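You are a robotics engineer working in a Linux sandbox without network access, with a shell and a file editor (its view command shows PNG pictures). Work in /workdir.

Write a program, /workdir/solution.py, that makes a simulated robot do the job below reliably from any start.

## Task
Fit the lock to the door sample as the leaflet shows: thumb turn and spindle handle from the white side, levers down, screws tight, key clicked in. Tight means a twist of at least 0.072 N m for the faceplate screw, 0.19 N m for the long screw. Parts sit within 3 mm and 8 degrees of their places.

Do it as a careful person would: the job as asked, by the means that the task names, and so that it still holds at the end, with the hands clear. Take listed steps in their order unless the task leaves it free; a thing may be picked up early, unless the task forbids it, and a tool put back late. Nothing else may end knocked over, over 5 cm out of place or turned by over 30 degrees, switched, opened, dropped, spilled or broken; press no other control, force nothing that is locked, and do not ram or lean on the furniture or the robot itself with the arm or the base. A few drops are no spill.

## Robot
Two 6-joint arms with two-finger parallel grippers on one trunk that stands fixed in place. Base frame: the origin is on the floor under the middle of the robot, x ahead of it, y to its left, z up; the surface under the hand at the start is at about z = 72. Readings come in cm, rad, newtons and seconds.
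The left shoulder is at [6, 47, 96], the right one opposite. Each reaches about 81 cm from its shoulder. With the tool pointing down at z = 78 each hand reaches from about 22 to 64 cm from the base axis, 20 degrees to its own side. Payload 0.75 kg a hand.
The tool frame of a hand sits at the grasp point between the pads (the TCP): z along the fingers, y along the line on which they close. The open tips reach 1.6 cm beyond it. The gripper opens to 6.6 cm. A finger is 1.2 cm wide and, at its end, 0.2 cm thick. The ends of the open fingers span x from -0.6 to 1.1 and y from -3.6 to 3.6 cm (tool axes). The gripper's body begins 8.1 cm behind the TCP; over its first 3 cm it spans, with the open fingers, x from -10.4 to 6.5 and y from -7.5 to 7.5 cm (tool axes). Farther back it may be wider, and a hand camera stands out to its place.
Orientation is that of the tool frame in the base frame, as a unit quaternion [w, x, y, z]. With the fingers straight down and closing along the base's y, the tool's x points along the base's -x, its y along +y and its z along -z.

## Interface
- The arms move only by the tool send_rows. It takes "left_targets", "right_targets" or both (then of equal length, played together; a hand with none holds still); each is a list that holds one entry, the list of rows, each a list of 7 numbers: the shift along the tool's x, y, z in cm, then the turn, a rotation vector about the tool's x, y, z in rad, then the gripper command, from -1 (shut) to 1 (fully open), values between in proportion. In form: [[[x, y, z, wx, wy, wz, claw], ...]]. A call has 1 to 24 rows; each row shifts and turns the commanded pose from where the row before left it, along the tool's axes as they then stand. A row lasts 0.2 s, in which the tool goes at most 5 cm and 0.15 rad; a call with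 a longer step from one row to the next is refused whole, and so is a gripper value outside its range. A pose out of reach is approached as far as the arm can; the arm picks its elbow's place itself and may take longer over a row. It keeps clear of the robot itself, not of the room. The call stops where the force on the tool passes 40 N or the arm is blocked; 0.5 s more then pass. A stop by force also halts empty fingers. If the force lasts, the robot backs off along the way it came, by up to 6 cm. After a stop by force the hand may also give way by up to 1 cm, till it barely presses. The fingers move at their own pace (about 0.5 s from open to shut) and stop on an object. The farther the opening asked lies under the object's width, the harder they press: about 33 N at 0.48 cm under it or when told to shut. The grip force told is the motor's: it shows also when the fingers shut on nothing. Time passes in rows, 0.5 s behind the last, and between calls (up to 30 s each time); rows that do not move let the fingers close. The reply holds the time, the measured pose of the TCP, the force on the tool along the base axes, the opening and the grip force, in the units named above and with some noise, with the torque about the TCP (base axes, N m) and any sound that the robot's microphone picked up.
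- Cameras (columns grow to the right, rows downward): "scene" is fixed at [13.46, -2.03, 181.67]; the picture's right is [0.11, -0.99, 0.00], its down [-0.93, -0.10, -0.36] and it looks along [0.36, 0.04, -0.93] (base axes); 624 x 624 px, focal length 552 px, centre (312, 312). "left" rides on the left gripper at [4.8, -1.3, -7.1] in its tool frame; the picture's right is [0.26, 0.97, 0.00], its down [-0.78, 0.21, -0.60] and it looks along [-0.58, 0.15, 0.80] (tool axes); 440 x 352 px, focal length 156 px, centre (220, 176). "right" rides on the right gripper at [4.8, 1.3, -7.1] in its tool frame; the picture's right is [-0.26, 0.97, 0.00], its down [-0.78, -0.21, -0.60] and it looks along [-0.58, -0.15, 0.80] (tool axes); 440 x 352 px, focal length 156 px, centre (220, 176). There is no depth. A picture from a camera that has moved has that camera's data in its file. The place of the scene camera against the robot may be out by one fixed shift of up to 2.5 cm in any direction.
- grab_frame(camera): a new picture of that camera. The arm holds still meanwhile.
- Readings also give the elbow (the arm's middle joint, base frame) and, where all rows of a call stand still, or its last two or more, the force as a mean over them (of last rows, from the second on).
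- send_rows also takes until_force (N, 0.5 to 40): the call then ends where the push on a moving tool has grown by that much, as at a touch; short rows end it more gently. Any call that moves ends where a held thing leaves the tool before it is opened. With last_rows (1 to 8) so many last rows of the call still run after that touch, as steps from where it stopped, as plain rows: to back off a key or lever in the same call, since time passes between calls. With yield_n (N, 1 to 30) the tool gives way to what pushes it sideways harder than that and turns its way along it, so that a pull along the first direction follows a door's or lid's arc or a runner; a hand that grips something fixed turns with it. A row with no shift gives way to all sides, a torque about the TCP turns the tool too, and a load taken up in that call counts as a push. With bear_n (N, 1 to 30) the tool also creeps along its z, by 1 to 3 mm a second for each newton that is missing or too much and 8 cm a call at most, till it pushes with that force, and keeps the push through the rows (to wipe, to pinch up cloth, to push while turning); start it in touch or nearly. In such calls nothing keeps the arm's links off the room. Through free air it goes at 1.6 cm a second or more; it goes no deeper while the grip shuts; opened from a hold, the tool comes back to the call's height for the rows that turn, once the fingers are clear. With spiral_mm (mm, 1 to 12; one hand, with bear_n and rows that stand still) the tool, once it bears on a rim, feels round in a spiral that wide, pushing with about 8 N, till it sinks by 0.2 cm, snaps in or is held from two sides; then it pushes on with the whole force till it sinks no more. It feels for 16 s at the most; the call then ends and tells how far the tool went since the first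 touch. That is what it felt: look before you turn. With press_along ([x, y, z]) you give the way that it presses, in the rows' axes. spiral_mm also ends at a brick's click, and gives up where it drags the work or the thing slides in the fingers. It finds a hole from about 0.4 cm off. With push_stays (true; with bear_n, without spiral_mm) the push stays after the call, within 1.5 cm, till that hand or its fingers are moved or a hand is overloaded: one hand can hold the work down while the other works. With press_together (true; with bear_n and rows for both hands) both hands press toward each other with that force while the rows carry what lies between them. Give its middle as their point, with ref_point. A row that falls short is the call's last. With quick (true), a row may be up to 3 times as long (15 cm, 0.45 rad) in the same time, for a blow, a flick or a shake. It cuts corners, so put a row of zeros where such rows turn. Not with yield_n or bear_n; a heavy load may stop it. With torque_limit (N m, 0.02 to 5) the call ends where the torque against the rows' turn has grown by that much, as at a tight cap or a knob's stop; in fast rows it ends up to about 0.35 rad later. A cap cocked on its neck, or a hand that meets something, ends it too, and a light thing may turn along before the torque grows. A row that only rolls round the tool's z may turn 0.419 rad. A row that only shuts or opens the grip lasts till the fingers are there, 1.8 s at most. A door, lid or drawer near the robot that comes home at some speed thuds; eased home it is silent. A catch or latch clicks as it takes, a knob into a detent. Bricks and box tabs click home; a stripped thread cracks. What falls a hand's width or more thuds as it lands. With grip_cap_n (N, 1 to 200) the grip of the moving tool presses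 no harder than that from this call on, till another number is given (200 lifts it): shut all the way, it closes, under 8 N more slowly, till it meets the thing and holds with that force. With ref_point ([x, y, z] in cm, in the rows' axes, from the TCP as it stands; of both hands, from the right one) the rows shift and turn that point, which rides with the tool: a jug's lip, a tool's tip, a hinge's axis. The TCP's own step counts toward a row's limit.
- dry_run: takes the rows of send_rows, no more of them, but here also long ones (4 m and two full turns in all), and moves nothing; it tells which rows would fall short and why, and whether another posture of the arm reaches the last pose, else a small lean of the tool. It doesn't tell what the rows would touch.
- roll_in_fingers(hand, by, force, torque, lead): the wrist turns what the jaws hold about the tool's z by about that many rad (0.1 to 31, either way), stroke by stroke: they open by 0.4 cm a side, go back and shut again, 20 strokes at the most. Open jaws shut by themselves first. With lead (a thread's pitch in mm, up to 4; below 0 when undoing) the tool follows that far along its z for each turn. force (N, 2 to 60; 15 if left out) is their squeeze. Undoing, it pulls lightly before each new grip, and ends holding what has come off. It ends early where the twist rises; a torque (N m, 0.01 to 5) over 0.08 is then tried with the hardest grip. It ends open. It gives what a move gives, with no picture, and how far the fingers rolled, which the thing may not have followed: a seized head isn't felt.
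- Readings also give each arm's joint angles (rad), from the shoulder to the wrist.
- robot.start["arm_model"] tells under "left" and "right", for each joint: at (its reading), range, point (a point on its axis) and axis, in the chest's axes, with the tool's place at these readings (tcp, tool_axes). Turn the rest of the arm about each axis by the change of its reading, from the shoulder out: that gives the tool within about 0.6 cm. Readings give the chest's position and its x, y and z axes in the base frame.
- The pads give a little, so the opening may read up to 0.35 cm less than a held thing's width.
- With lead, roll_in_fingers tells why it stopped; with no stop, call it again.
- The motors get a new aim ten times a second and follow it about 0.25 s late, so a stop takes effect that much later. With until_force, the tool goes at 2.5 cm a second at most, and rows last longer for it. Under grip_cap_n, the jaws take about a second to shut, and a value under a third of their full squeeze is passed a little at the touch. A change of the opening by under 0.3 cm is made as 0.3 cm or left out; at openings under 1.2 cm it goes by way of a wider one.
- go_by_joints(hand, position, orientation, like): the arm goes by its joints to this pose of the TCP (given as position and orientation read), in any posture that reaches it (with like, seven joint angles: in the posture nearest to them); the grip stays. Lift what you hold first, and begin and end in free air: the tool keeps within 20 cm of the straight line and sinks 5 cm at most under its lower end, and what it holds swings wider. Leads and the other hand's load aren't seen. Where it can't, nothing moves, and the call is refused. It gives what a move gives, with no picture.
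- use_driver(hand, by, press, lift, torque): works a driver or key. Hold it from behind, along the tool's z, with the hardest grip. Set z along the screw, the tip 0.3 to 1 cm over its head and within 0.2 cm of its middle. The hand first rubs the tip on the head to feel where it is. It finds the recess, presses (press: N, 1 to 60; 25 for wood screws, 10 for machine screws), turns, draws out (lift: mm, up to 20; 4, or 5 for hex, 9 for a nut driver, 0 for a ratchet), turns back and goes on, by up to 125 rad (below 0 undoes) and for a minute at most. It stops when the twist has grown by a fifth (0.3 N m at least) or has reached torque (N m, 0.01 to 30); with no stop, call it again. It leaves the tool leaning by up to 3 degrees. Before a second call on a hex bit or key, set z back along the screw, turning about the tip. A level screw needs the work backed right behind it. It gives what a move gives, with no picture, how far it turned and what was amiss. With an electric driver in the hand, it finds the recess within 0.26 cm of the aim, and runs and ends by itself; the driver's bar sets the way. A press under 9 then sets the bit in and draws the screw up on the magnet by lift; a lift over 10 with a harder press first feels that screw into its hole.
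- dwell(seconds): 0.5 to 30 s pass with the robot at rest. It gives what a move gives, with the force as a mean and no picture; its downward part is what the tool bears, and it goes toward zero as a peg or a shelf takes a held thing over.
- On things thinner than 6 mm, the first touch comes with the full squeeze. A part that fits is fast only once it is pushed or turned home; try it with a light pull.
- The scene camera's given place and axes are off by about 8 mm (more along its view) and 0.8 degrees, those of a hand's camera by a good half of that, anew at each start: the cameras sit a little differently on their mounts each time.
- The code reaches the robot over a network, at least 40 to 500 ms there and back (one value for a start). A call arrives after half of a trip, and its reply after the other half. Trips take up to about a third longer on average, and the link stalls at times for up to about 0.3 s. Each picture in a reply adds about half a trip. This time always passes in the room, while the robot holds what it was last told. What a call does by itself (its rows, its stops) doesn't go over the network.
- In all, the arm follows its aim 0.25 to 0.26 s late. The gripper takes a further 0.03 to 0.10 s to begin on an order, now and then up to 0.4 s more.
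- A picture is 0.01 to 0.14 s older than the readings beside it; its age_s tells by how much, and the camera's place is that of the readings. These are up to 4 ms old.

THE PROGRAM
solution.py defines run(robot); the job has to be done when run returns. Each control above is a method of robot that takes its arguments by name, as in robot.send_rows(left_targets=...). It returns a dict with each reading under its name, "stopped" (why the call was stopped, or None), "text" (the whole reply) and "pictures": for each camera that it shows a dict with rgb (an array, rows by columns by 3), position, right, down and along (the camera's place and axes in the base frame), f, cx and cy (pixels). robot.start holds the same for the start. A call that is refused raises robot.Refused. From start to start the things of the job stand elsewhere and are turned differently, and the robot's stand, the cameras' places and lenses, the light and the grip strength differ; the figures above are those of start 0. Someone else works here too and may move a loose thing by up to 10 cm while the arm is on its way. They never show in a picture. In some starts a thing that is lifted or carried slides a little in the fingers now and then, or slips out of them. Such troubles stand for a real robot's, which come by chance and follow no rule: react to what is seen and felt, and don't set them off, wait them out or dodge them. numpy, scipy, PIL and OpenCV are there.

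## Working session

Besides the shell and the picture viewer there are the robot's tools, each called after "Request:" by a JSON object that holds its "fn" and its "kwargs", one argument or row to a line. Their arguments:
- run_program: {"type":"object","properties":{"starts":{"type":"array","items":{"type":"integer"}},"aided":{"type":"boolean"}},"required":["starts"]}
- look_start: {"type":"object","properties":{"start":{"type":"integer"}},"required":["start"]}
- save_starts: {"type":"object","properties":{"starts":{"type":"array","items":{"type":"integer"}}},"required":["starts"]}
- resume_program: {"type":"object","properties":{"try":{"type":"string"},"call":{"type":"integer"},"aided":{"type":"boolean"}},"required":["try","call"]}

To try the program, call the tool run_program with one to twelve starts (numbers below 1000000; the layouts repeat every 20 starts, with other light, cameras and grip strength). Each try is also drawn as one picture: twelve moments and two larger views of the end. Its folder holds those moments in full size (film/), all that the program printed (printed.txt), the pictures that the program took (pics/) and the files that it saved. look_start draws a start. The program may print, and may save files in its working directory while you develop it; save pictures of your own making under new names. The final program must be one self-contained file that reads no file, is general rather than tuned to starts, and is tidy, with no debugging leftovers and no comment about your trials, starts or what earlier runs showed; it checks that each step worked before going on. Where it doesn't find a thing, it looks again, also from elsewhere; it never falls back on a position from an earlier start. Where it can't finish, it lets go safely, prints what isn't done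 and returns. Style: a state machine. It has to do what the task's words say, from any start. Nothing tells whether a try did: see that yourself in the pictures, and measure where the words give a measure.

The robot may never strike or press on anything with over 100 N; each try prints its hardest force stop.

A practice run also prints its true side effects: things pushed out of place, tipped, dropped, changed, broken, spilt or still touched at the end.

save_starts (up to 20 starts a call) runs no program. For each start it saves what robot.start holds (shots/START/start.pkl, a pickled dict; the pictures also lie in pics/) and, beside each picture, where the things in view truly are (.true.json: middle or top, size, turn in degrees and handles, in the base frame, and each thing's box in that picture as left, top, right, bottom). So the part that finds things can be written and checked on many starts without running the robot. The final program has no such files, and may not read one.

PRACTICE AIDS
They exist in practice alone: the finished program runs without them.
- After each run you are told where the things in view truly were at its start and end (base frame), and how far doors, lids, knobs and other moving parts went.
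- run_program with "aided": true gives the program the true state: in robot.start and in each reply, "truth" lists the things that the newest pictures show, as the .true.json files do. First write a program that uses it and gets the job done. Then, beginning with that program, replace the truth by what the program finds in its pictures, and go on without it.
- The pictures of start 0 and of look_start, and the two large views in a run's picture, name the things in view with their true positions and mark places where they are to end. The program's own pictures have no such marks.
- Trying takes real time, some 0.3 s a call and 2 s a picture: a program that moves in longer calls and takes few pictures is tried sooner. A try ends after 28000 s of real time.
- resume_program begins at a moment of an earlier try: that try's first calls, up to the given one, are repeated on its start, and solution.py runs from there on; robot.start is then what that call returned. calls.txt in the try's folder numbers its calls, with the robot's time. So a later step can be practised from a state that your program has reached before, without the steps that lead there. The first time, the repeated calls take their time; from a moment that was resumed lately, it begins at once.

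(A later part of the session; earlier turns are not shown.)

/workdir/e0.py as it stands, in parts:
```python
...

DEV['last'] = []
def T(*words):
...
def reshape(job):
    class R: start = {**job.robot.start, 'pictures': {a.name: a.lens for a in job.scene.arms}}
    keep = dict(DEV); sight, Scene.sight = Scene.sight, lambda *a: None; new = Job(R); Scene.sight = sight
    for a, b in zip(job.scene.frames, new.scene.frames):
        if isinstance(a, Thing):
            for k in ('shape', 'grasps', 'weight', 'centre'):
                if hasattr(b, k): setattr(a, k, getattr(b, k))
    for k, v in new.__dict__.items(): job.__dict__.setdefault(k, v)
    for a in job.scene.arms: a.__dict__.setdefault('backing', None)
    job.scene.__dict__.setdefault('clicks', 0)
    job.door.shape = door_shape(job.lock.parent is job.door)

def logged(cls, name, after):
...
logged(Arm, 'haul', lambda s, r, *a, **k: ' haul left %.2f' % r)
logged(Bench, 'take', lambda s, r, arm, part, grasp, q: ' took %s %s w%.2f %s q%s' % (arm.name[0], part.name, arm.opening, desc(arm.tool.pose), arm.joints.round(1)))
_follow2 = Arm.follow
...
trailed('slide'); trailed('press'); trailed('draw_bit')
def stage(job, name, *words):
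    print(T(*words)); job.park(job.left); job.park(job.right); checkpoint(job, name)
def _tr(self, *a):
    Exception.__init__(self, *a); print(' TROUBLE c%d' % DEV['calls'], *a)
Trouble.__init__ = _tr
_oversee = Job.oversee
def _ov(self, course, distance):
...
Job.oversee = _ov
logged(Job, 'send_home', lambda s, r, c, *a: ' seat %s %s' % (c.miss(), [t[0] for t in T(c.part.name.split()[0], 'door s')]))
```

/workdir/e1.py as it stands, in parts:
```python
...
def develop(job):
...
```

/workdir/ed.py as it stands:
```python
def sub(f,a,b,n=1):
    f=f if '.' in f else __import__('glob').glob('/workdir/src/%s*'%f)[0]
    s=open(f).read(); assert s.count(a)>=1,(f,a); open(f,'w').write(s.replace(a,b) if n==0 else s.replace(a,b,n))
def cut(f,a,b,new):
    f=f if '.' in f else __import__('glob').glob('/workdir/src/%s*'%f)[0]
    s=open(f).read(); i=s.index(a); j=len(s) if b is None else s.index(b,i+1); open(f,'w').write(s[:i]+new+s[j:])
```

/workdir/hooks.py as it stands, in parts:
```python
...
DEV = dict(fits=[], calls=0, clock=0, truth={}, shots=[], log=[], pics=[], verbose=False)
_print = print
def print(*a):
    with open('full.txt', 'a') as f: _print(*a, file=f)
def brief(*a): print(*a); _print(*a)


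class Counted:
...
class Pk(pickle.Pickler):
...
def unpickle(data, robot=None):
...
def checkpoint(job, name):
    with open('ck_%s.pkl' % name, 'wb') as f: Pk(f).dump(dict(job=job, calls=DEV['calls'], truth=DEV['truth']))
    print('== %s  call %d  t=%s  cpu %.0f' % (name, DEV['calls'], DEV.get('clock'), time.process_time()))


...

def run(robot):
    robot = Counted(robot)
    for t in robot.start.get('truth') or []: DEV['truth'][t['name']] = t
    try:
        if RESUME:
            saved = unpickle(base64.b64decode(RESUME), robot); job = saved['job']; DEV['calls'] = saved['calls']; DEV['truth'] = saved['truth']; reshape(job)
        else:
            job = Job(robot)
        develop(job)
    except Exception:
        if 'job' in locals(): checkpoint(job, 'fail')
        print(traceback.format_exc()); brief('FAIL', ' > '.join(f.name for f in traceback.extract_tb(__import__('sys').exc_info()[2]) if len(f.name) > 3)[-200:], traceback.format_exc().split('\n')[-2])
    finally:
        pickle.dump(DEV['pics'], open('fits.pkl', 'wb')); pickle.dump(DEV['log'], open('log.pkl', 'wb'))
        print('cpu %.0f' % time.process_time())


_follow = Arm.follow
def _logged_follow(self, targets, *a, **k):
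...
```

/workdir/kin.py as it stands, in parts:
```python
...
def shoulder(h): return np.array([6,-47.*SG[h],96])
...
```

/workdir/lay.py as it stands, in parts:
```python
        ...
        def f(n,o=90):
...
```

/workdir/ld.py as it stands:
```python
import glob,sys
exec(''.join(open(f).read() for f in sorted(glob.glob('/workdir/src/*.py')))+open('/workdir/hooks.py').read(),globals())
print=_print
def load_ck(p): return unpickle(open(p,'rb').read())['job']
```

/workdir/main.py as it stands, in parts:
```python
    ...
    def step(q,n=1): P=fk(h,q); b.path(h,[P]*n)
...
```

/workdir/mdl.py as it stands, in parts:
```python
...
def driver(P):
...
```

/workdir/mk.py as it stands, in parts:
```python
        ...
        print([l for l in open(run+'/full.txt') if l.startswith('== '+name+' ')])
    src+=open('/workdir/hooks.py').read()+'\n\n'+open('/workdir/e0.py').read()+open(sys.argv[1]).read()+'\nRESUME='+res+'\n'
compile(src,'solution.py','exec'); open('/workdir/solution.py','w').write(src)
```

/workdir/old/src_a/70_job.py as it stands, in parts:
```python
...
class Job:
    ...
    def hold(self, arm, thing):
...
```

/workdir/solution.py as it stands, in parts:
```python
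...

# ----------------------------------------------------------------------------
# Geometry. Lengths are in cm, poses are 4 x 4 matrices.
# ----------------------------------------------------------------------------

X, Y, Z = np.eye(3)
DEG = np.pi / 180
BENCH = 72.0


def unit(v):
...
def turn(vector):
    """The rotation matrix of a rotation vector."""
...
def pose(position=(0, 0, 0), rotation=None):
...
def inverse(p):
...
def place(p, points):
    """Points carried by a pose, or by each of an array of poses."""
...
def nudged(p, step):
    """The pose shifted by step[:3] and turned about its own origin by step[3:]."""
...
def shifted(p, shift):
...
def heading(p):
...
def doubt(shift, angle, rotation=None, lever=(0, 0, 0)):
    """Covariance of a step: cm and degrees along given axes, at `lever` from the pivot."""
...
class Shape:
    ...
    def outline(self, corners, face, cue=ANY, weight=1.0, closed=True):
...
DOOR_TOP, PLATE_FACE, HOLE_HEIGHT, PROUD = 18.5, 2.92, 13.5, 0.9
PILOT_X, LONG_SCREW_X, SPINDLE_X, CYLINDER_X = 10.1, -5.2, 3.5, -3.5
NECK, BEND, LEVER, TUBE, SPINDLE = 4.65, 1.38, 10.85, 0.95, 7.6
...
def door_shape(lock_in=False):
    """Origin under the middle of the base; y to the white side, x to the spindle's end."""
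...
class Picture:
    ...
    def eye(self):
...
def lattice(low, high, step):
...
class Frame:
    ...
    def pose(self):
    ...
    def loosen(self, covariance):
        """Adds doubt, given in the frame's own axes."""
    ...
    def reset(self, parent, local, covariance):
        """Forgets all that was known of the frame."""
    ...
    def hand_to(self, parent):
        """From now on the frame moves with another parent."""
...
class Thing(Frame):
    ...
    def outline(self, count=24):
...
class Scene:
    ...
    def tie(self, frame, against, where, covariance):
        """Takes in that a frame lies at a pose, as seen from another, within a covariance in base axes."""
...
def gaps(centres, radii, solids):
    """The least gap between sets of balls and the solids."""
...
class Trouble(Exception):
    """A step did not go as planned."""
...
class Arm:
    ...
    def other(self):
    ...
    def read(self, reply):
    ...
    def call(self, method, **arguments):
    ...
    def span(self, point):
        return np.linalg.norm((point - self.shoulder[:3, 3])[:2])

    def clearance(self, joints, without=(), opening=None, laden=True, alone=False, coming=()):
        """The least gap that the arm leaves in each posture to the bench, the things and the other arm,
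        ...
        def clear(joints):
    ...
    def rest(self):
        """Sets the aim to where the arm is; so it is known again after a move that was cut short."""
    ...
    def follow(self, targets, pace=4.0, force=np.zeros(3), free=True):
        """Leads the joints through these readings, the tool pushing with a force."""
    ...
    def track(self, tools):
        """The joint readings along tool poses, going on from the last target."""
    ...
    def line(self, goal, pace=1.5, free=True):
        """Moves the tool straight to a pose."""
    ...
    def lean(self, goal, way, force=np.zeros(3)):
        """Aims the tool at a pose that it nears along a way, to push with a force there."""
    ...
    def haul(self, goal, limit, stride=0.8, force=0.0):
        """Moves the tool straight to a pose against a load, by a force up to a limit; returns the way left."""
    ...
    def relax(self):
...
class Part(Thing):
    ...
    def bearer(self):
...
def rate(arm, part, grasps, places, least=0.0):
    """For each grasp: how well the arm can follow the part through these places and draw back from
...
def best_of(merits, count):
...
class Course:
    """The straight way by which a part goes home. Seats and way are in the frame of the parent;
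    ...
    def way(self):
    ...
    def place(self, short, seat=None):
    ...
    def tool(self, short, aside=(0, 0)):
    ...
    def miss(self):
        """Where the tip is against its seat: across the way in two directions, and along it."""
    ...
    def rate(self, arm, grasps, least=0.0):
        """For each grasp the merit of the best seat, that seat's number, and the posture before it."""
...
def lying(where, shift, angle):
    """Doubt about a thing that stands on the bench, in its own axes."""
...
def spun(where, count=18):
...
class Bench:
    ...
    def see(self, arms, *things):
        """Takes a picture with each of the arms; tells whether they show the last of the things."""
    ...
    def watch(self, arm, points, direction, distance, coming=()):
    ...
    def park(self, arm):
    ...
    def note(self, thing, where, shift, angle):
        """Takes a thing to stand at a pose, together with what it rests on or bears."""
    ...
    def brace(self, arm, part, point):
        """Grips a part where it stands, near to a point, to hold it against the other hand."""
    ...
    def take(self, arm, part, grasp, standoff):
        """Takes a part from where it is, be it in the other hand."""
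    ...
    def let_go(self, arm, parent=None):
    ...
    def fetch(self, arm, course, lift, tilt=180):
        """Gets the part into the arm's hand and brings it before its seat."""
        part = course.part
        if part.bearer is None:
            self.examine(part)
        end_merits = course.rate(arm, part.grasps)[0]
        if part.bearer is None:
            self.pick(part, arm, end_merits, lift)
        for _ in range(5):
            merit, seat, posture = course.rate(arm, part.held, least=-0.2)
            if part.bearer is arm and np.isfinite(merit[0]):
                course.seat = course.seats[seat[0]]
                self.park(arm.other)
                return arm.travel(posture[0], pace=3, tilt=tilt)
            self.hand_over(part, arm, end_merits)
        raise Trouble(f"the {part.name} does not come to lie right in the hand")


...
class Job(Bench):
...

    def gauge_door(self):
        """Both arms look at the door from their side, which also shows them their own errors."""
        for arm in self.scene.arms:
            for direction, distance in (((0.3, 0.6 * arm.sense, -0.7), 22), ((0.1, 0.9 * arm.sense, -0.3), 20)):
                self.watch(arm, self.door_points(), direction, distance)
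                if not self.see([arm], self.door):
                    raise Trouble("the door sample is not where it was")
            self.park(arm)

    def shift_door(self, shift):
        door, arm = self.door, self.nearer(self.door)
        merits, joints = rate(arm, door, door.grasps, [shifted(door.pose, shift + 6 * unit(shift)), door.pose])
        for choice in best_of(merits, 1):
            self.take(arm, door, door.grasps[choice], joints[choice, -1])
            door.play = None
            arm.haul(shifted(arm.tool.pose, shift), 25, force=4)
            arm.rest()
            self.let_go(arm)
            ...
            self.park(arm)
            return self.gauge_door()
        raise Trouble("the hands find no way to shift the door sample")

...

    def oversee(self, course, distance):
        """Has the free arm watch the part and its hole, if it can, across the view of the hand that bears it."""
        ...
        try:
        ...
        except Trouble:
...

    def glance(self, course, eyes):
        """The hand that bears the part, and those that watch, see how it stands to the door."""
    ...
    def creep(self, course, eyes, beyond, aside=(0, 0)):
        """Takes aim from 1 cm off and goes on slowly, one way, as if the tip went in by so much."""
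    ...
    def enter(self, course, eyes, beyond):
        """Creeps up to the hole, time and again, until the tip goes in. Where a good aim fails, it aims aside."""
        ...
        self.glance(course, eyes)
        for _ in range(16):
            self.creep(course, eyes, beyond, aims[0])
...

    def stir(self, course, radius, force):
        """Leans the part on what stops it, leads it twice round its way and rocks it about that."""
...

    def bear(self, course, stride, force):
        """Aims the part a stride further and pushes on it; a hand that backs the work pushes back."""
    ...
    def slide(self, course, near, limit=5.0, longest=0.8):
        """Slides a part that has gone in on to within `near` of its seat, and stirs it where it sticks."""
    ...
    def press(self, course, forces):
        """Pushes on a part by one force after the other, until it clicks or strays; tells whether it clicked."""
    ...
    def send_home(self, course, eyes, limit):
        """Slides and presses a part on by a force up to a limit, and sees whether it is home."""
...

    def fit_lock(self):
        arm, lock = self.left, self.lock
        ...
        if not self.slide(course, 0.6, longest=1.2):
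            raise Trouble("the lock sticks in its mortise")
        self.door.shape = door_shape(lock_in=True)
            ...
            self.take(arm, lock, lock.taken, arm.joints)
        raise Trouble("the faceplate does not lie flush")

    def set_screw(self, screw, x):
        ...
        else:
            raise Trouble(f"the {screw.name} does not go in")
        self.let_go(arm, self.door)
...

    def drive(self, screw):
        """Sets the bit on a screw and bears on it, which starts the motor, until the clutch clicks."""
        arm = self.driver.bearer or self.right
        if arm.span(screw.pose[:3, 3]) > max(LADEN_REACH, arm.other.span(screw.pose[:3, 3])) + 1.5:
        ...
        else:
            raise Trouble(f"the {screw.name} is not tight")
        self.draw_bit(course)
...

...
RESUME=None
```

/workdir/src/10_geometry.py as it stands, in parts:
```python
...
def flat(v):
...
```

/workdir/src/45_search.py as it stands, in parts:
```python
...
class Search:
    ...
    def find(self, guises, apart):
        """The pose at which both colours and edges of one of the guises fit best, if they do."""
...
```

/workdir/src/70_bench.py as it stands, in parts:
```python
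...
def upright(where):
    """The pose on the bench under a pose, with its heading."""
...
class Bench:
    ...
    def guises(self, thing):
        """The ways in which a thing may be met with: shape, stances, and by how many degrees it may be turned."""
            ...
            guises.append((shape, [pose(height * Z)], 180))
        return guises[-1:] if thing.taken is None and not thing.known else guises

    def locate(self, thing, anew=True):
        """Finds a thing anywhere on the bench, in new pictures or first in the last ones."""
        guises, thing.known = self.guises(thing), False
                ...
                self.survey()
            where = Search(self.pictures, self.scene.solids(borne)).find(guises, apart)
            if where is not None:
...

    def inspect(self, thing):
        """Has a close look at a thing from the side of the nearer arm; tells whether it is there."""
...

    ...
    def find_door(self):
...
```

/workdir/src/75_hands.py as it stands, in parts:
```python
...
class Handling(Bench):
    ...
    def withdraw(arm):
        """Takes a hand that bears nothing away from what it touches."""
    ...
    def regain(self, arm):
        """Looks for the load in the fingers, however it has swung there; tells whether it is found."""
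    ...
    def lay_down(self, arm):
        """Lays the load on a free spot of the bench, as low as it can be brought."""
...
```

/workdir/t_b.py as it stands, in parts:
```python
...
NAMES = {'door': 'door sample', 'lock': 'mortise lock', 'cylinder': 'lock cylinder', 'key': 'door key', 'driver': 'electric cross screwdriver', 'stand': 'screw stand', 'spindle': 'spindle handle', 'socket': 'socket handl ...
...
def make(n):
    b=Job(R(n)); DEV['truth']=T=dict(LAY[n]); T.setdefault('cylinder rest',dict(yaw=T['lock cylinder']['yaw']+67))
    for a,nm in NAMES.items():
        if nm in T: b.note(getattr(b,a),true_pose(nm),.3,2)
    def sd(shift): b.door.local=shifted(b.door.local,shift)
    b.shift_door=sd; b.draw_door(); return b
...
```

```bash
cd /workdir && python3 - <<'EOF'
from ed import *
sub('70','''        return guises[-1:] if thing.taken is None and not thing.known else guises
''','''        return guises
''')
sub('70','''first in the last ones."""''','''first, as it stands at the outset, in the last ones."""''')
sub('70','.find(guises, apart)','.find(guises if again else guises[-1:], apart)')
cut('70','    def inspect(','    def gauge_door','''    def inspect(self, thing, arms):
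        """The nearer of the arms has a close look at a thing; tells whether it is there."""
        things = [thing.parent, thing] if thing.parent in (self.stand, self.door) else [thing]
        points = (self.stand if thing.parent is self.stand else thing).outline()
        arm = min(arms, key=lambda arm: arm.span(points.mean(0)))
        toward = unit(flat(points.mean(0) - arm.shoulder[:3, 3]))
        self.watch(arm, points, toward - (0.5 if points[:, 2].max() > BENCH + 12 else 1.3) * Z,
                   7 + 0.5 * np.ptp(points, axis=0).max())
        return thing in self.see([arm], *things)

    def examine(self, thing, arms):
        """Makes sure where a thing is."""
        if not (thing.known and any(self.inspect(thing, arms) for _ in range(2))):
            if thing.parent is not self.door:
                self.locate(self.stand if thing.parent is self.stand else thing)
            if not self.inspect(thing, arms):
                thing.hand_to(None)
                raise Trouble(f"the {thing.name} is not where it was")

''')
sub('75','self.examine(part)','self.examine(part, [arm] if course.engaged else self.free_arms)')
s=open('src/80_steps.py').read()
mid=s[s.index('    def oversee'):s.index('    def fit_lock')]
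open('src/78_fitting.py','w').write('''

# ----------------------------------------------------------------------------
# Putting a part into its hole.
# ----------------------------------------------------------------------------

class Inserting(Handling):
'''+mid.rstrip()+'''

    def squeeze(self, course):
        """Both hands press toward each other, harder and harder, until the part snaps in."""
        clicks, still = self.scene.clicks, [[[0, 0, 0, 0, 0, 0, -1]] * 14]
        for force in (9, 12, 16, 20, 25):
            reply = course.part.bearer.call(self.robot.send_rows, left_targets=still, right_targets=still,
                                            bear_n=force, press_together=True)
            if self.scene.clicks > clicks or reply["stopped"]:
                break
        for arm in self.scene.arms:
            arm.rest()

    def draw_bit(self, course):
        """Pulls lightly and turns back by degrees, as the twist that is left clamps the bit in the recess."""
        arm, seated, short = self.driver.bearer, self.driver.pose, course.short
        for angle in np.arange(0, 18, 1.5):
            arm.lean(nudged(seated, np.r_[0.8 * Z, angle * DEG * Z]) @ inverse(self.driver.local), Z)
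            if course.short > short + 0.45:
                break
        arm.line(shifted(arm.tool.pose, 4 * Z), free=False)

    def draw_out(self, course):
        """Takes a part back from its hole, if a light pull does it."""
        arm = course.part.bearer
        if np.linalg.norm(course.miss()[:2]) < 2 and -2 < course.short < course.entry + 0.5:
            if course.parent in self.screws:
                self.draw_bit(course)
            else:
                arm.haul(shifted(arm.tool.pose, (course.short - course.hover) * course.way), 6)
                arm.relax()
''')
cut('78','        for _ in range(16):','    def stir','''        for attempt in range(12):
            if course.short < course.entry - beyond:
                return
            self.creep(course, eyes, beyond, aims[0])
            if attempt > 1 and course.short > course.entry - 0.55 * beyond and course.part not in self.screws:
                self.stir(course, 0.25, 1.5)
            if course.short < course.entry - 0.55 * beyond:
                return
            if np.linalg.norm(course.miss()[:2] - aims[0]) < 0.09:
                aims.append(aims.pop(0))
            course.part.loosen(0.05 * course.part.play)
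        raise Trouble(f"the {course.part.name} does not go in")

''')
EOF
cat > src/80_steps.py <<'EOF'


# ----------------------------------------------------------------------------
# The steps of the job.
# ----------------------------------------------------------------------------

FREE_REACH, LADEN_REACH, WRIST_REACH = 74.5, 68.0, 58.5     # level distances from a shoulder
DOOR_HOLDS = 6.5                                            # a push that does not slide the door sample


class Job(Inserting):
    def __init__(self, robot):
        super().__init__(robot)
        self.door_place, self.snapped = None, set()

    # Where the door sample stands

    def site_costs(self, shifts, for_handles):
        """What speaks against each shift of the door sample: the arms' reach, and things that stand
        in the way of its base or of the hanging levers."""
        door, solids = self.door.pose, self.scene.solids([self.door])

        def beyond(arm, point, reach):
            return np.maximum(arm.span(place(door, point) + shifts) - reach, 0)

        base = place(door, lattice((-14.5, -8.5), (14.5, 8.5), 1) + 0.4 * Z)
        rim = np.vstack([base[0], base[-1], base[:, 0], base[:, -1]])
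        room = np.array([gaps(rim + share * shifts[:, None], 0, solids) for share in np.linspace(0, 1, 6)])
        levers = place(door, [(SPINDLE_X, y, 3.4) for y in (*np.arange(7.6, 18.7), *np.arange(-12.6, -7))])
        blocked = np.maximum(0.8 - gaps(levers + shifts[:, None], TUBE, solids), 0)
        handles = 5 * blocked + sum(beyond(arm, (SPINDLE_X, -22.6 * arm.sense, 0), WRIST_REACH) for arm in self.scene.arms)
        laden = [beyond(arm, PILOT_X * X, LADEN_REACH) for arm in (self.left, self.right)]
        screws = beyond(self.right, PILOT_X * X, FREE_REACH) + np.min(laden, 0) + beyond(self.left, 0 * X, LADEN_REACH - 2)
        length = np.linalg.norm(shifts, axis=1)
        return (3 * (length > 0) + 0.3 * length + 0.3 * np.abs(shifts[:, 1])
                + 1000 * (room.min(0) < np.minimum(room[0] - 0.1, 1)) + 2 * np.maximum(2.5 - room[-1], 0)
                + (20 * handles if for_handles else 4 * screws + 2 * (laden[1] > 1.5) + np.minimum(4 * handles, 4)))

    def site_door(self, for_handles):
        """Slides the door sample to where the coming steps have reach and room."""
        if self.door_place is None:
            self.door_place = self.door.pose[:3, 3]
        for _ in range(3):
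            shifts = lattice((-16, -8), (16, 8), 1).reshape(-1, 3)
            away = self.door.pose[:3, 3] + shifts - self.door_place
            shifts = shifts[(np.abs(away[:, :2] - (-4, 0)) < (9, 5.5)).all(1) | ~shifts.any(1)]
            shift = shifts[self.site_costs(shifts, for_handles).argmin()]
            if not shift.any():
                return
            self.shift_door(shift)

    def return_door(self):
        for _ in range(3):
            away = flat(self.door_place - self.door.pose[:3, 3])
            if np.linalg.norm(away) < 3.8:
                return
            self.shift_door(away - 2 * unit(away))
        raise Trouble("the door sample is not back in its place")

    def shift_door(self, shift):
        door = self.door
        for arm in sorted(self.scene.arms, key=lambda arm: arm.span(door.pose[:3, 3])):
            merits, joints = rate(arm, door, door.grasps, [shifted(door.pose, shift + 6 * unit(shift)), door.pose])
            for choice in best_of(merits - np.abs(door.grasps["pose"][:, 0, 3] * unit(shift)[1]), 1):
                self.park(arm.other)
                self.take(arm, door, door.grasps[choice], joints[choice, -1])
                arm.haul(shifted(arm.tool.pose, shift), 25, force=4)
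                arm.rest()
                self.release_door(arm)
                self.find_door()
                return
        raise Trouble("the hands find no way to shift the door sample")

    def release_door(self, arm):
        self.let_go(arm)
        self.note(self.door, upright(self.door.pose), 0.4, 3)
        self.park(arm)

    # The lock and its screws

    def fit_lock(self):
        arm, lock = self.left, self.lock
        course = Course(lock, self.door, [pose(DOOR_TOP * Z)], -Z, (0, 0, -7.4), 7.1, hover=3.5)
        self.door.shape = door_shape(lock_in=course.engaged)
        self.fetch(arm, course, lift=6, tilt=20)
        eyes = self.oversee(course, 17)
        self.enter(course, eyes, 0.6)
        if not self.slide(course, 0.6, longest=1.2):
            raise Trouble("the lock sticks in its mortise")
        self.door.shape = door_shape(lock_in=True)
        for radius in (0.15, 0.2, 0.25, 0.3, 0.3):
            self.bear(course, 0.3, 2)
            self.stir(course, radius, 3)
            self.let_go(arm, self.door)
            self.door.loosen(lying(self.door.pose, 0.1, 0.4))
            lock.reset(self.door, pose((DOOR_TOP + 0.15) * Z), doubt([0.1, 0.1, 0.15], [1, 0.6, 0.5]))
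            if lock in self.see([arm, *eyes], self.door, lock) and course.short + 11 * abs(lock.local[2, 0]) < 0.19:
                self.scene.tie(lock, self.door, course.place(0), doubt([0.1, 0.08, 0.02], [0.5, 0.1, 0.3]))
                return
            self.take(arm, lock, lock.taken, arm.joints)
        raise Trouble("the faceplate does not lie flush")

    def set_screw(self, screw, x):
        arm, length = self.right, screw.shape.length
        seats = spun(pose((x, 0, DOOR_TOP + PROUD + 0.2)))
        course = Course(screw, self.door, seats, -Z, -length * Z, length - PROUD - 0.2, hover=2)
        self.fetch(arm, course, lift=length - 0.5, tilt=60)
        eyes = self.oversee(course, 11)
        for _ in range(6):
            self.enter(course, eyes, 0.4)
            if arm.haul(course.tool(0), 1.5, stride=0.6) < 0.5:
                break
            self.draw_out(course)
        else:
            raise Trouble(f"the {screw.name} does not go in")
        self.let_go(arm, self.door)
        screw.reset(self.door, pose((x, 0, DOOR_TOP + PROUD)), doubt(0.03, [1, 1, 0]))
        if screw not in self.see([arm, *eyes], self.door, screw):
            self.examine(screw, [arm])

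    def drive(self, screw):
        """Sets the bit on a screw and bears on it, which starts the motor, until the clutch clicks.
        The screw is tight if it has sunk by then, or if the clutch clicks again on a second go."""
        arm, clicks = self.driver.bearer or self.right, 0
        if arm.span(screw.pose[:3, 3]) > max(LADEN_REACH, arm.other.span(screw.pose[:3, 3])) + 1.5:
            arm = arm.other
        course = Course(self.driver, screw, spun(np.eye(4)), -Z, (0, 0, 0), 0, hover=3)
        self.fetch(arm, course, lift=8, tilt=25)
        eyes = self.oversee(course, 12)
        self.glance(course, eyes)
        for _ in range(10):
            self.creep(course, eyes, 0.25)
            for depth in (0.5, 0.75, 1.0, 1.25):
                if course.short < 0.4 - depth:
                    arm.follow(arm.track([course.tool(-depth)]), pace=0.06, free=False)
            if np.linalg.norm(course.miss()[:2]) < 0.13:
                if self.press(course, (2, 4, 7, 10, 13) + (16,) * 8) and not self.press(course, (16, 16)):
                    clicks += 1
                    if screw.local[2, 3] + course.short < DOOR_TOP + PROUD - 0.3 or clicks > 1:
                        break
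                screw.loosen(doubt([0, 0, 0.25], 0))
                self.driver.loosen(0.2 * self.driver.play)
        else:
            raise Trouble(f"the {screw.name} is not tight")
        self.draw_bit(course)
        screw.reset(self.door, pose((*screw.local[:2, 3], DOOR_TOP + 0.4)), doubt(0.03, [1, 1, 0]))

    def stow_driver(self):
        arm = self.right
        seats = [pose(0.6 * Z, turn(Z * angle * DEG)) for angle in (0, -9, 9, -18, 18)]
        course = Course(self.driver, self.block, seats, -Z, (0, 0, 0), 6.4)
        self.fetch(arm, course, lift=8, tilt=25)
        self.enter(course, [], 0.6)
        self.slide(course, 0.2, longest=1.2)
        if course.short > 1.5:
            raise Trouble("the driver sticks in its block")
        self.let_go(arm)
        self.driver.loosen(doubt(0.15, 1.5))
        if not self.see([arm], self.driver):
            self.examine(self.driver, [arm])

    # The parts that go in from the sides

    def fit_level(self, arm, course, lift, distance, back, snaps=False):
        """Puts a part in along a level way and presses it home, if need be while the other hand holds `back`."""
        part = course.part
        self.fetch(arm, course, lift)
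        if not course.engaged:
            self.snapped.discard(part)
        eyes = self.oversee(course, distance)
        self.enter(course, eyes, 0.55)
        clicks = self.scene.clicks - (not snaps or part in self.snapped)
        if back is self.spindle or not self.send_home(course, eyes, DOOR_HOLDS) or self.scene.clicks == clicks:
            self.brace(arm.other, back, part.pose[:3, 3])
            self.send_home(course, [], 11 if back is self.door else 6)
            if self.scene.clicks == clicks and course.short < 0.8:
                self.squeeze(course)
            self.withdraw(arm.other)
        if self.scene.clicks > clicks:
            self.snapped.add(part)
        if part not in self.snapped or not snaps and course.short > 0.25:
            raise Trouble(f"the {part.name} does not go home")
        self.let_go(arm, self.door)
        self.door.loosen(lying(self.door.pose, 0.2, 0.7))
        part.reset(self.door, inverse(self.door.pose) @ course.place(0.05), doubt([0.04, 0.2, 0.04], 1.5))
        if part in self.see([arm, *eyes], self.door, part) and course.short > 0.3:
            raise Trouble(f"the {part.name} has not stayed home")

    def fit_cylinder(self):
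        course = Course(self.cylinder, self.door, [pose((CYLINDER_X, -0.1, HOLE_HEIGHT))], -Y, (-0.8, -3, 0), 6.02)
        self.fit_level(self.left, course, 3, 14, self.door)

    def fit_spindle(self):
        course = Course(self.spindle, self.door, [pose((SPINDLE_X, PLATE_FACE, HOLE_HEIGHT))], -Y, -SPINDLE * Y, SPINDLE)
        self.fit_level(self.left, course, 6, 14, self.door)
        self.spindle.play = doubt([0.03, 0.5, 0.03], 2)

    def fit_socket(self):
        course = Course(self.socket, self.spindle, [pose(-2 * PLATE_FACE * Y, turn(np.pi * Z))], Y, (0, 0, 0), 1.76)
        self.fit_level(self.right, course, 6, 12, self.spindle, snaps=True)

    def fit_key(self):
        course = Course(self.key, self.cylinder, [pose(-3 * Y)], Y, 2.6 * Y, 2.6)
        self.fit_level(self.right, course, 3, 10, self.cylinder, snaps=True)

    # After trouble

    def recover(self):
        """Brings both arms to rest and clear of things, and finds out anew what they hold."""
        for arm in self.scene.arms:
            arm.rest()
            arm.links.loosen(np.eye(6) * (0.3 * DEG) ** 2)
        for arm in self.scene.arms:
            if arm.load is self.door:
                self.release_door(arm)
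            elif arm.load is not None and arm.opening < 0.08:
                self.lose(arm)
        for arm in self.free_arms:
            with suppress(Trouble):
                if arm.claw == -1 or arm.clearance(arm.joints) < 1.5:
                    self.withdraw(arm)
            self.park(arm)
        for arm in self.scene.arms:
            if arm.load is not None:
                self.draw_out(self.course)
                if not any(self.regain(arm) for _ in range(2)) and not self.course.engaged:
                    self.park(arm.other)
                    self.lay_down(arm)
        if self.scene.floor == BENCH:
            self.find_door()

    def lose(self, arm):
        """The load has left the fingers: it has either sunk into its hole or fallen somewhere."""
        part, course = arm.load, self.course
        part.known, arm.load = course.engaged, None
        part.hand_to(self.door if course.engaged and part is not self.driver else None)
        if course.engaged and course.way[2] < -0.5:
            part.local = shifted(part.local, -course.short * Z)

    def give_up(self):
        """Leaves nothing in the hands, and the tool and the door sample in their places if it can."""
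        troubles = Trouble, self.robot.Refused
        with suppress(*troubles):
            self.recover()
            if self.driver.bearer is not None:
                self.stow_driver()
        for arm in self.scene.arms:
            with suppress(*troubles):
                if arm.load is not None and (arm.load is self.door or self.course.engaged):
                    self.let_go(arm)
                elif arm.load is not None:
                    self.lay_down(arm)
                self.park(arm)
        with suppress(*troubles):
            if self.door_place is not None and len(self.free_arms) == 2:
                self.return_door()

    def clear_hands(self):
        for arm in self.scene.arms:
            self.park(arm)
EOF
cat > src/90_machine.py <<'EOF'


# ----------------------------------------------------------------------------
# The state machine.
# ----------------------------------------------------------------------------

class State(Enum):
    FIND_DOOR = "find the door sample"
    FIND_THINGS = "find the parts and the driver"
    DOOR_IN_REACH = "slide the door sample within reach"
    LOCK = "put the lock into its mortise"
    SET_NEAR = "set the near faceplate screw"
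    SET_FAR = "set the far faceplate screw"
    DRIVE_FAR = "tighten the far faceplate screw"
    DRIVE_NEAR = "tighten the near faceplate screw"
    STOW = "put the driver back"
    CYLINDER = "put the cylinder in from the white side"
    SET_LONG = "set the long screw"
    DRIVE_LONG = "tighten the long screw"
    STOW_AGAIN = "put the driver back for good"
    ROOM_FOR_LEVERS = "slide the door sample to where the levers have room"
    SPINDLE = "put the spindle handle in from the white side"
    SOCKET = "snap the socket handle on"
    KEY = "click the key in"
    DOOR_BACK = "slide the door sample back"
    CLEAR = "take the hands clear"
    RECOVER = "recover from trouble"
    GIVE_UP = "let go safely"
    END = "end"


ATTEMPTS = 7


def steps(job):
    """The working states in their order, each with its action. An action raises Trouble unless it has worked."""
    near, far, long = job.screws
    return {
        State.FIND_DOOR: job.find_door,
        State.FIND_THINGS: job.find_things,
        State.DOOR_IN_REACH: lambda: job.site_door(for_handles=False),
        State.LOCK: job.fit_lock,
        State.SET_NEAR: lambda: job.set_screw(near, -PILOT_X),
        State.SET_FAR: lambda: job.set_screw(far, PILOT_X),
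        State.DRIVE_FAR: lambda: job.drive(far),
        State.DRIVE_NEAR: lambda: job.drive(near),
        State.STOW: job.stow_driver,
        State.CYLINDER: job.fit_cylinder,
        State.SET_LONG: lambda: job.set_screw(long, LONG_SCREW_X),
        State.DRIVE_LONG: lambda: job.drive(long),
        State.STOW_AGAIN: job.stow_driver,
        State.ROOM_FOR_LEVERS: lambda: job.site_door(for_handles=True),
        State.SPINDLE: job.fit_spindle,
        State.SOCKET: job.fit_socket,
        State.KEY: job.fit_key,
        State.DOOR_BACK: job.return_door,
        State.CLEAR: job.clear_hands,
    }


def run(robot):
    job = Job(robot)
    actions = {**steps(job), State.RECOVER: job.recover}
    pending, failures = list(steps(job)), 0
    state = pending[0]
    while state is not State.END:
        if state is State.GIVE_UP:
            job.give_up()
            print("Not done:", "; ".join(step.value for step in pending))
            return
        try:
            actions[state]()
        except (Trouble, robot.Refused, np.linalg.LinAlgError) as trouble:
            print(f"Could not {state.value}: {trouble}")
            failures += 1
            state = State.RECOVER if failures < ATTEMPTS else State.GIVE_UP
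        else:
            if state is not State.RECOVER:
                pending, failures = pending[1:], 0
            state = pending[0] if pending else State.END
    print("The lock is fitted.")
EOF
python3 - <<'EOF'
from ed import *
sub('58','return np.linalg.norm((point - self.shoulder[:3, 3])[:2])','return np.linalg.norm(flat(point - self.shoulder[:3, 3]), axis=-1)')
# dev hooks: use the real run(), with checkpoints between the steps
cut('hooks.py','def run(robot):','_follow = Arm.follow','''_run, _steps, _Job = run, steps, Job
def steps(job):
    def wrap(state, f):
        def g():
            if state.name == DEV.get('stop'): raise SystemExit
            if getattr(job, 'at', None) != state.name: job.at = state.name; checkpoint(job, state.name)
            f()
        return g
    S = list(_steps(job).items()); first = [s.name for s, _ in S].index(DEV.get('first', 'FIND_DOOR'))
    return {s: wrap(s, f) for s, f in S[first:]}


def run(robot):
    global Job
    robot = Counted(robot)
    for t in robot.start.get('truth') or []: DEV['truth'][t['name']] = t
    try:
        if RESUME:
            saved = unpickle(base64.b64decode(RESUME), robot); job = saved['job']; DEV['calls'] = saved['calls']; DEV['truth'] = saved['truth']; reshape(job); DEV['first'] = job.at
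            RANDOM.bit_generator.state = saved['random']
        else:
            job = Job(robot)
        def once(robot):
            global Job
            Job = _Job; return job
        DEV['job'] = job; develop(job); Job = once; _run(robot); checkpoint(job, 'END')
    except SystemExit: pass
    except Exception:
        Job = _Job
        if 'job' in locals(): checkpoint(job, 'fail')
        print(traceback.format_exc()); brief('CRASH', ' > '.join(f.name for f in traceback.extract_tb(__import__('sys').exc_info()[2]) if len(f.name) > 3)[-200:], traceback.format_exc().split('\\n')[-2])
    finally:
        pickle.dump(DEV['pics'], open('fits.pkl', 'wb')); pickle.dump(DEV['log'], open('log.pkl', 'wb'))
        print('cpu %.0f' % time.process_time())


''')
sub('hooks.py',"""    with open('ck_%s.pkl' % name, 'wb') as f: Pk(f).dump(dict(job=job, calls=DEV['calls'], truth=DEV['truth']))
""","""    keep, job.pictures = job.pictures, []
    with open('ck_%s.pkl' % name, 'wb') as f: Pk(f).dump(dict(job=job, calls=DEV['calls'], truth=DEV['truth'], random=RANDOM.bit_generator.state))
    job.pictures = keep
""")
sub('hooks.py',"""_print(*a, file=f)
""","""_print(*a, file=f)
    if str(a[0]).startswith(('Could not', 'Not done', 'The lock is')): _print('c%d' % DEV['calls'], ' '.join(map(str, a))[:130])
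""")
cut('e0.py','NAMES =',"DEV['last'] = []",'')
sub('e0.py',"logged(Bench, 'take'","logged(Handling, 'take'")
sub('e0.py',"""    for a in job.scene.arms: a.__dict__.setdefault('backing', None)
    job.scene.__dict__.setdefault('clicks', 0)
""",'')
sub('e0.py',"('shape', 'grasps', 'weight', 'centre')","('shape', 'grasps', 'weight', 'centre', 'stances')")
cut('e0.py','def stage(','def _tr','')
cut('e0.py','_oversee = Job.oversee',"logged(Job, 'send_home'","""logged(Job, 'oversee', lambda s, r, *a: not r and ' BLIND')
logged(Job, 'note', lambda s, r, t, w, *a: ' noted %s %s %.0f' % (t.name, w[:3, 3].round(1), np.degrees(heading(w))))
logged(Job, 'shift_door', lambda s, r, v: ' shifted %s -> %s' % (v[:2], s.door.pose[:2, 3]))
logged(Job, 'squeeze', lambda s, r, c: ' squeezed %s' % c.miss())
logged(Job, 'regain', lambda s, r, a: ' regain %s' % r)
logged(Job, 'fit_level', lambda s, r, a, c, *x, **k: ' final %s' % c.miss())
""")
sub('e0.py',"print(' TROUBLE c%d' % DEV['calls'], *a)","print(' TROUBLE c%d' % DEV['calls'], *a, '<', ' '.join(f.name for f in traceback.extract_stack()[-2::-1] if len(f.name) > 3 and f.name[0] not in '_<')[:70])")
EOF
echo "def develop(job): pass" > e1.py; python3 mk.py e1.py; python3 -m pyflakes solution.py 2>/dev/null | head
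python3 - <<'EOF'
from ed import *
sub('t_b.py',"    for a,nm in NAMES","    b.scene.floor=BENCH\n    for a,nm in NAMES")
cut('t_b.py',"    def sd(shift)",None,'''    b.moves=[]
    def sd(shift): b.door.local=shifted(b.door.local,shift); b.moves.append(shift[:2])
    b.shift_door=sd; b.site_door(False); return b
if __name__=='__main__':
  for n in range(20):
    t0=time.time(); b=make(n); z=np.zeros((1,3)); out=[n,b.door_place[:2].round(),b.moves[:],b.site_costs(z,False)]; b.moves.clear()
    for p in (b.lock,b.cylinder): b.rests[p][0].hand_to(None); p.known=False
    b.site_door(True); print(*out,b.moves,b.site_costs(z,True),round(time.time()-t0,1))
''')
EOF
python3 t_b.py | sed 's/array//g'
```

```text
0 [52.  0.] [([-10.,  -5.])] [0.06] [] [0.] 2.2
1 [52. -5.] [([-6.,  0.])] [4.] [([-6.,  0.])] [0.] 2.5
2 [57.  5.] [([-8.,  0.])] [6.] [([3., 0.])] [0.] 2.5
3 [57.  0.] [([-11.,   1.])] [4.06] [([6., 0.])] [0.] 2.5
4 [57. -5.] [([-9.,  1.])] [4.27] [([5., 0.])] [0.] 2.4
5 [57.  5.] [([-12.,  -3.])] [0.] [] [0.] 2.4
6 [52. 10.] [([-7., -1.])] [2.] [] [0.] 2.4
7 [57. -5.] [([-9.,  1.])] [4.27] [([ 0., -4.])] [0.] 2.5
8 [57. -5.] [([-9.,  1.])] [0.27] [] [0.] 2.3
9 [52.  0.] [([-11.,   0.])] [0.] [] [0.] 2.3
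10 [57.  5.] [([-8.,  0.])] [2.] [] [0.] 2.2
11 [52.  0.] [([-4., -4.])] [0.27] [] [0.] 2.2
12 [52.  0.] [([-6., -1.])] [0.06] [] [0.] 2.2
13 [57. -5.] [([-9.,  1.])] [4.27] [([-3.,  0.])] [0.] 2.4
14 [57.  5.] [([-8.,  0.])] [6.38] [([-4.,  1.])] [44.94] 2.5
15 [52.  5.] [([-10.,   0.])] [0.] [] [0.] 2.2
16 [62.  5.] [([-12.,   0.])] [10.11] [([ 7., -2.])] [53.46] 2.6
17 [57.  0.] [([-11.,  -2.])] [0.] [] [0.] 2.0
18 [57. -5.] [([-11.,   0.])] [4.81] [([11.,  1.])] [61.89] 2.6
19 [57.  5.] [([-12.,  -3.])] [0.] [] [0.] 2.4
```

```bash
cd /workdir && cat > t_a.py <<'EOF'
from t_b import *
for n in range(20):
    b=make(n); z=np.zeros((1,3)); out=[n,b.door_place[:2].round(),b.moves[:]]; b.moves.clear(); d=b.door
    def fl(arm,c,*a,**k):
        m=c.rate(arm,c.part.grasps)[0]; out.append('%s %.1f/%d'%(c.part.name[:3],m.max(),np.isfinite(m).sum()))
        if c.part in b.rests: b.rests[c.part][0].hand_to(None)
        c.part.reset(d,inverse(d.pose)@c.place(0),doubt(0,0))
    b.fit_level=fl; b.rests[b.lock][0].hand_to(None); b.lock.reset(d,pose(DOOR_TOP*Z),doubt(0,0)); b.fit_cylinder()
    b.site_door(True); out+=[b.moves]
    S=b.scene.solids([d,b.spindle]); out+=['gap %.1f %.1f'%tuple(gaps(place(d.pose,[(SPINDLE_X,y,3.4) for y in ys]),TUBE,S) for ys in(np.arange(7.6,18.7),np.arange(-12.6,-7))),'wr %.1f %.1f'%tuple(a.span(place(d.pose,(SPINDLE_X,-22.6*a.sense,0))) for a in b.scene.arms)]
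    b.fit_spindle(); b.fit_socket(); b.fit_key(); print(*out)
EOF
python3 t_a.py | sed 's/array//g'
```

```text
0 [52.  0.] [([-10.,  -5.])] cyl 5.6/45 [] gap 1.6 2.9 wr 49.2 44.0 spi 6.0/45 soc 6.0/45 key 5.6/45
1 [52. -5.] [([-6.,  0.])] cyl 5.6/45 [([-6.,  0.])] gap 1.0 3.1 wr 47.7 42.2 spi 6.0/45 soc 5.9/45 key 5.6/45
2 [57.  5.] [([-8.,  0.])] cyl 5.6/45 [([3., 0.])] gap 0.9 9.4 wr 53.2 57.6 spi 5.6/45 soc 4.2/32 key 5.5/45
3 [57.  0.] [([-11.,   1.])] cyl 5.6/45 [([6., 0.])] gap 1.5 5.0 wr 54.8 55.6 spi 5.1/44 soc 4.8/43 key 5.6/45
4 [57. -5.] [([-9.,  1.])] cyl 5.6/45 [([5., 0.])] gap 1.6 2.7 wr 57.9 54.5 spi 4.1/29 soc 5.1/45 key 5.6/45
5 [57.  5.] [([-12.,  -3.])] cyl 5.6/45 [] gap 3.2 2.3 wr 48.0 50.0 spi 6.0/45 soc 5.9/41 key 5.6/45
6 [52. 10.] [([-7., -1.])] cyl 5.6/45 [] gap 3.2 5.2 wr 45.2 54.1 spi 6.0/45 soc 5.3/44 key 5.6/45
7 [57. -5.] [([-9.,  1.])] cyl 5.6/45 [([ 0., -4.])] gap 1.0 3.6 wr 55.9 48.4 spi 4.9/41 soc 6.0/45 key 5.6/45
8 [57. -5.] [([-9.,  1.])] cyl 5.6/45 [] gap 3.4 2.0 wr 53.6 49.9 spi 5.5/45 soc 6.0/45 key 5.6/45
9 [52.  0.] [([-11.,   0.])] cyl 5.6/45 [] gap 2.5 5.9 wr 45.6 45.6 spi 6.0/45 soc 5.9/45 key 5.6/45
10 [57.  5.] [([-8.,  0.])] cyl 5.6/45 [] gap 4.0 6.6 wr 50.4 55.0 spi 6.0/45 soc 4.8/34 key 5.6/45
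11 [52.  0.] [([-4., -4.])] cyl 5.6/45 [] gap 3.5 4.6 wr 53.6 49.9 spi 5.5/45 soc 6.0/45 key 5.6/45
12 [52.  0.] [([-6., -1.])] cyl 5.6/45 [] gap 3.3 5.0 wr 50.4 49.4 spi 6.0/45 soc 5.9/45 key 5.6/45
13 [57. -5.] [([-9.,  1.])] cyl 5.6/45 [([-3.,  0.])] gap 0.9 1.1 wr 51.1 47.1 spi 6.0/45 soc 6.0/45 key 5.6/45
14 [57.  5.] [([-8.,  0.])] cyl 5.6/45 [([-4.,  1.])] gap 0.4 1.3 wr 46.3 52.3 spi 6.0/45 soc 5.8/45 key 5.6/45
15 [52.  5.] [([-10.,   0.])] cyl 5.6/45 [] gap 5.2 2.1 wr 44.0 49.2 spi 6.0/45 soc 5.9/45 key 5.6/45
16 [62.  5.] [([-12.,   0.])] cyl 5.6/45 [([ 7., -2.])] gap 0.9 3.6 wr 58.6 61.0 spi 3.8/24 soc 2.0/7 key 4.6/42
17 [57.  0.] [([-11.,  -2.])] cyl 5.6/45 [] gap 1.1 1.3 wr 50.9 48.9 spi 6.0/45 soc 5.9/45 key 5.6/45
18 [57. -5.] [([-11.,   0.])] cyl 5.6/45 [([11.,  1.])] gap 0.8 0.9 wr 61.5 58.2 spi 1.9/5 soc 3.4/14 key 5.5/43
19 [57.  5.] [([-12.,  -3.])] cyl 5.6/45 [] gap 4.6 3.5 wr 48.0 50.0 spi 6.0/45 soc 5.9/45 key 5.6/45
```

```bash
cd /workdir && python3 - <<'EOF'
from ed import *
sub('80','(-4, 0)) < (9, 5.5)','(-5.5, 0)) < (10, 8.5)')
sub('t_a.py','range(20)','(1,2,4,7,13,14,16,18)')
EOF
python3 t_a.py | sed 's/array//g'; python3 lay.py | sed -n '15p;17p;19p'
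```

```text
1 [52. -5.] [([-14.,   0.])] cyl 5.6/45 [] gap 3.0 2.3 wr 46.1 40.5 spi 6.0/45 soc 5.9/45 key 5.6/45
2 [57.  5.] [([-8.,  0.])] cyl 5.6/45 [([3., 0.])] gap 0.9 9.4 wr 53.2 57.6 spi 5.6/45 soc 4.2/32 key 5.5/45
4 [57. -5.] [([-9.,  1.])] cyl 5.6/45 [([5., 0.])] gap 1.6 2.7 wr 57.9 54.5 spi 4.1/29 soc 5.1/45 key 5.6/45
7 [57. -5.] [([-13.,  -2.])] cyl 5.6/45 [] gap 1.6 0.9 wr 52.0 45.0 spi 5.9/45 soc 6.0/42 key 5.6/45
13 [57. -5.] [([-15.,   0.])] cyl 5.6/45 [] gap 4.0 1.9 wr 49.2 44.0 spi 6.0/45 soc 6.0/45 key 5.6/45
14 [57.  5.] [([-14.,   2.])] cyl 5.6/45 [] gap 2.4 0.8 wr 44.1 51.2 spi 6.0/45 soc 5.9/45 key 5.6/45
16 [62.  5.] [([-13.,   0.])] cyl 5.6/45 [([ 8., -2.])] gap 0.9 3.6 wr 58.6 61.0 spi 3.8/24 soc 2.0/7 key 4.6/42
18 [57. -5.] [([-11.,   0.])] cyl 5.6/45 [([-3.,  0.])] gap 0.8 4.3 wr 50.0 44.9 spi 6.0/45 soc 6.0/45 key 5.6/45
14  57   5 |  56  22  -25 |  61  42  -75 |    -8 |  47  36    0 |  49 -11  -32 |  66 -13   36 |  42 -32   27 |  57 -31  -36 |  86  21   -5
16  62   5 |  54  24   -8 |  70  36  -51 |    16 |  53  42   29 |  50  -9    9 |  60 -20   16 |  46 -26   36 |  62 -35   31 |  87  40   -2
18  57  -5 |  54   9    5 |  56  35  -75 |    -8 |  41  26   11 |  45 -23   20 |  58 -18   -9 |  45 -36  -13 |  61 -37   -7 |             
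```

```bash
cd /workdir && python3 mk.py e1.py
```

```text
(no output)
```

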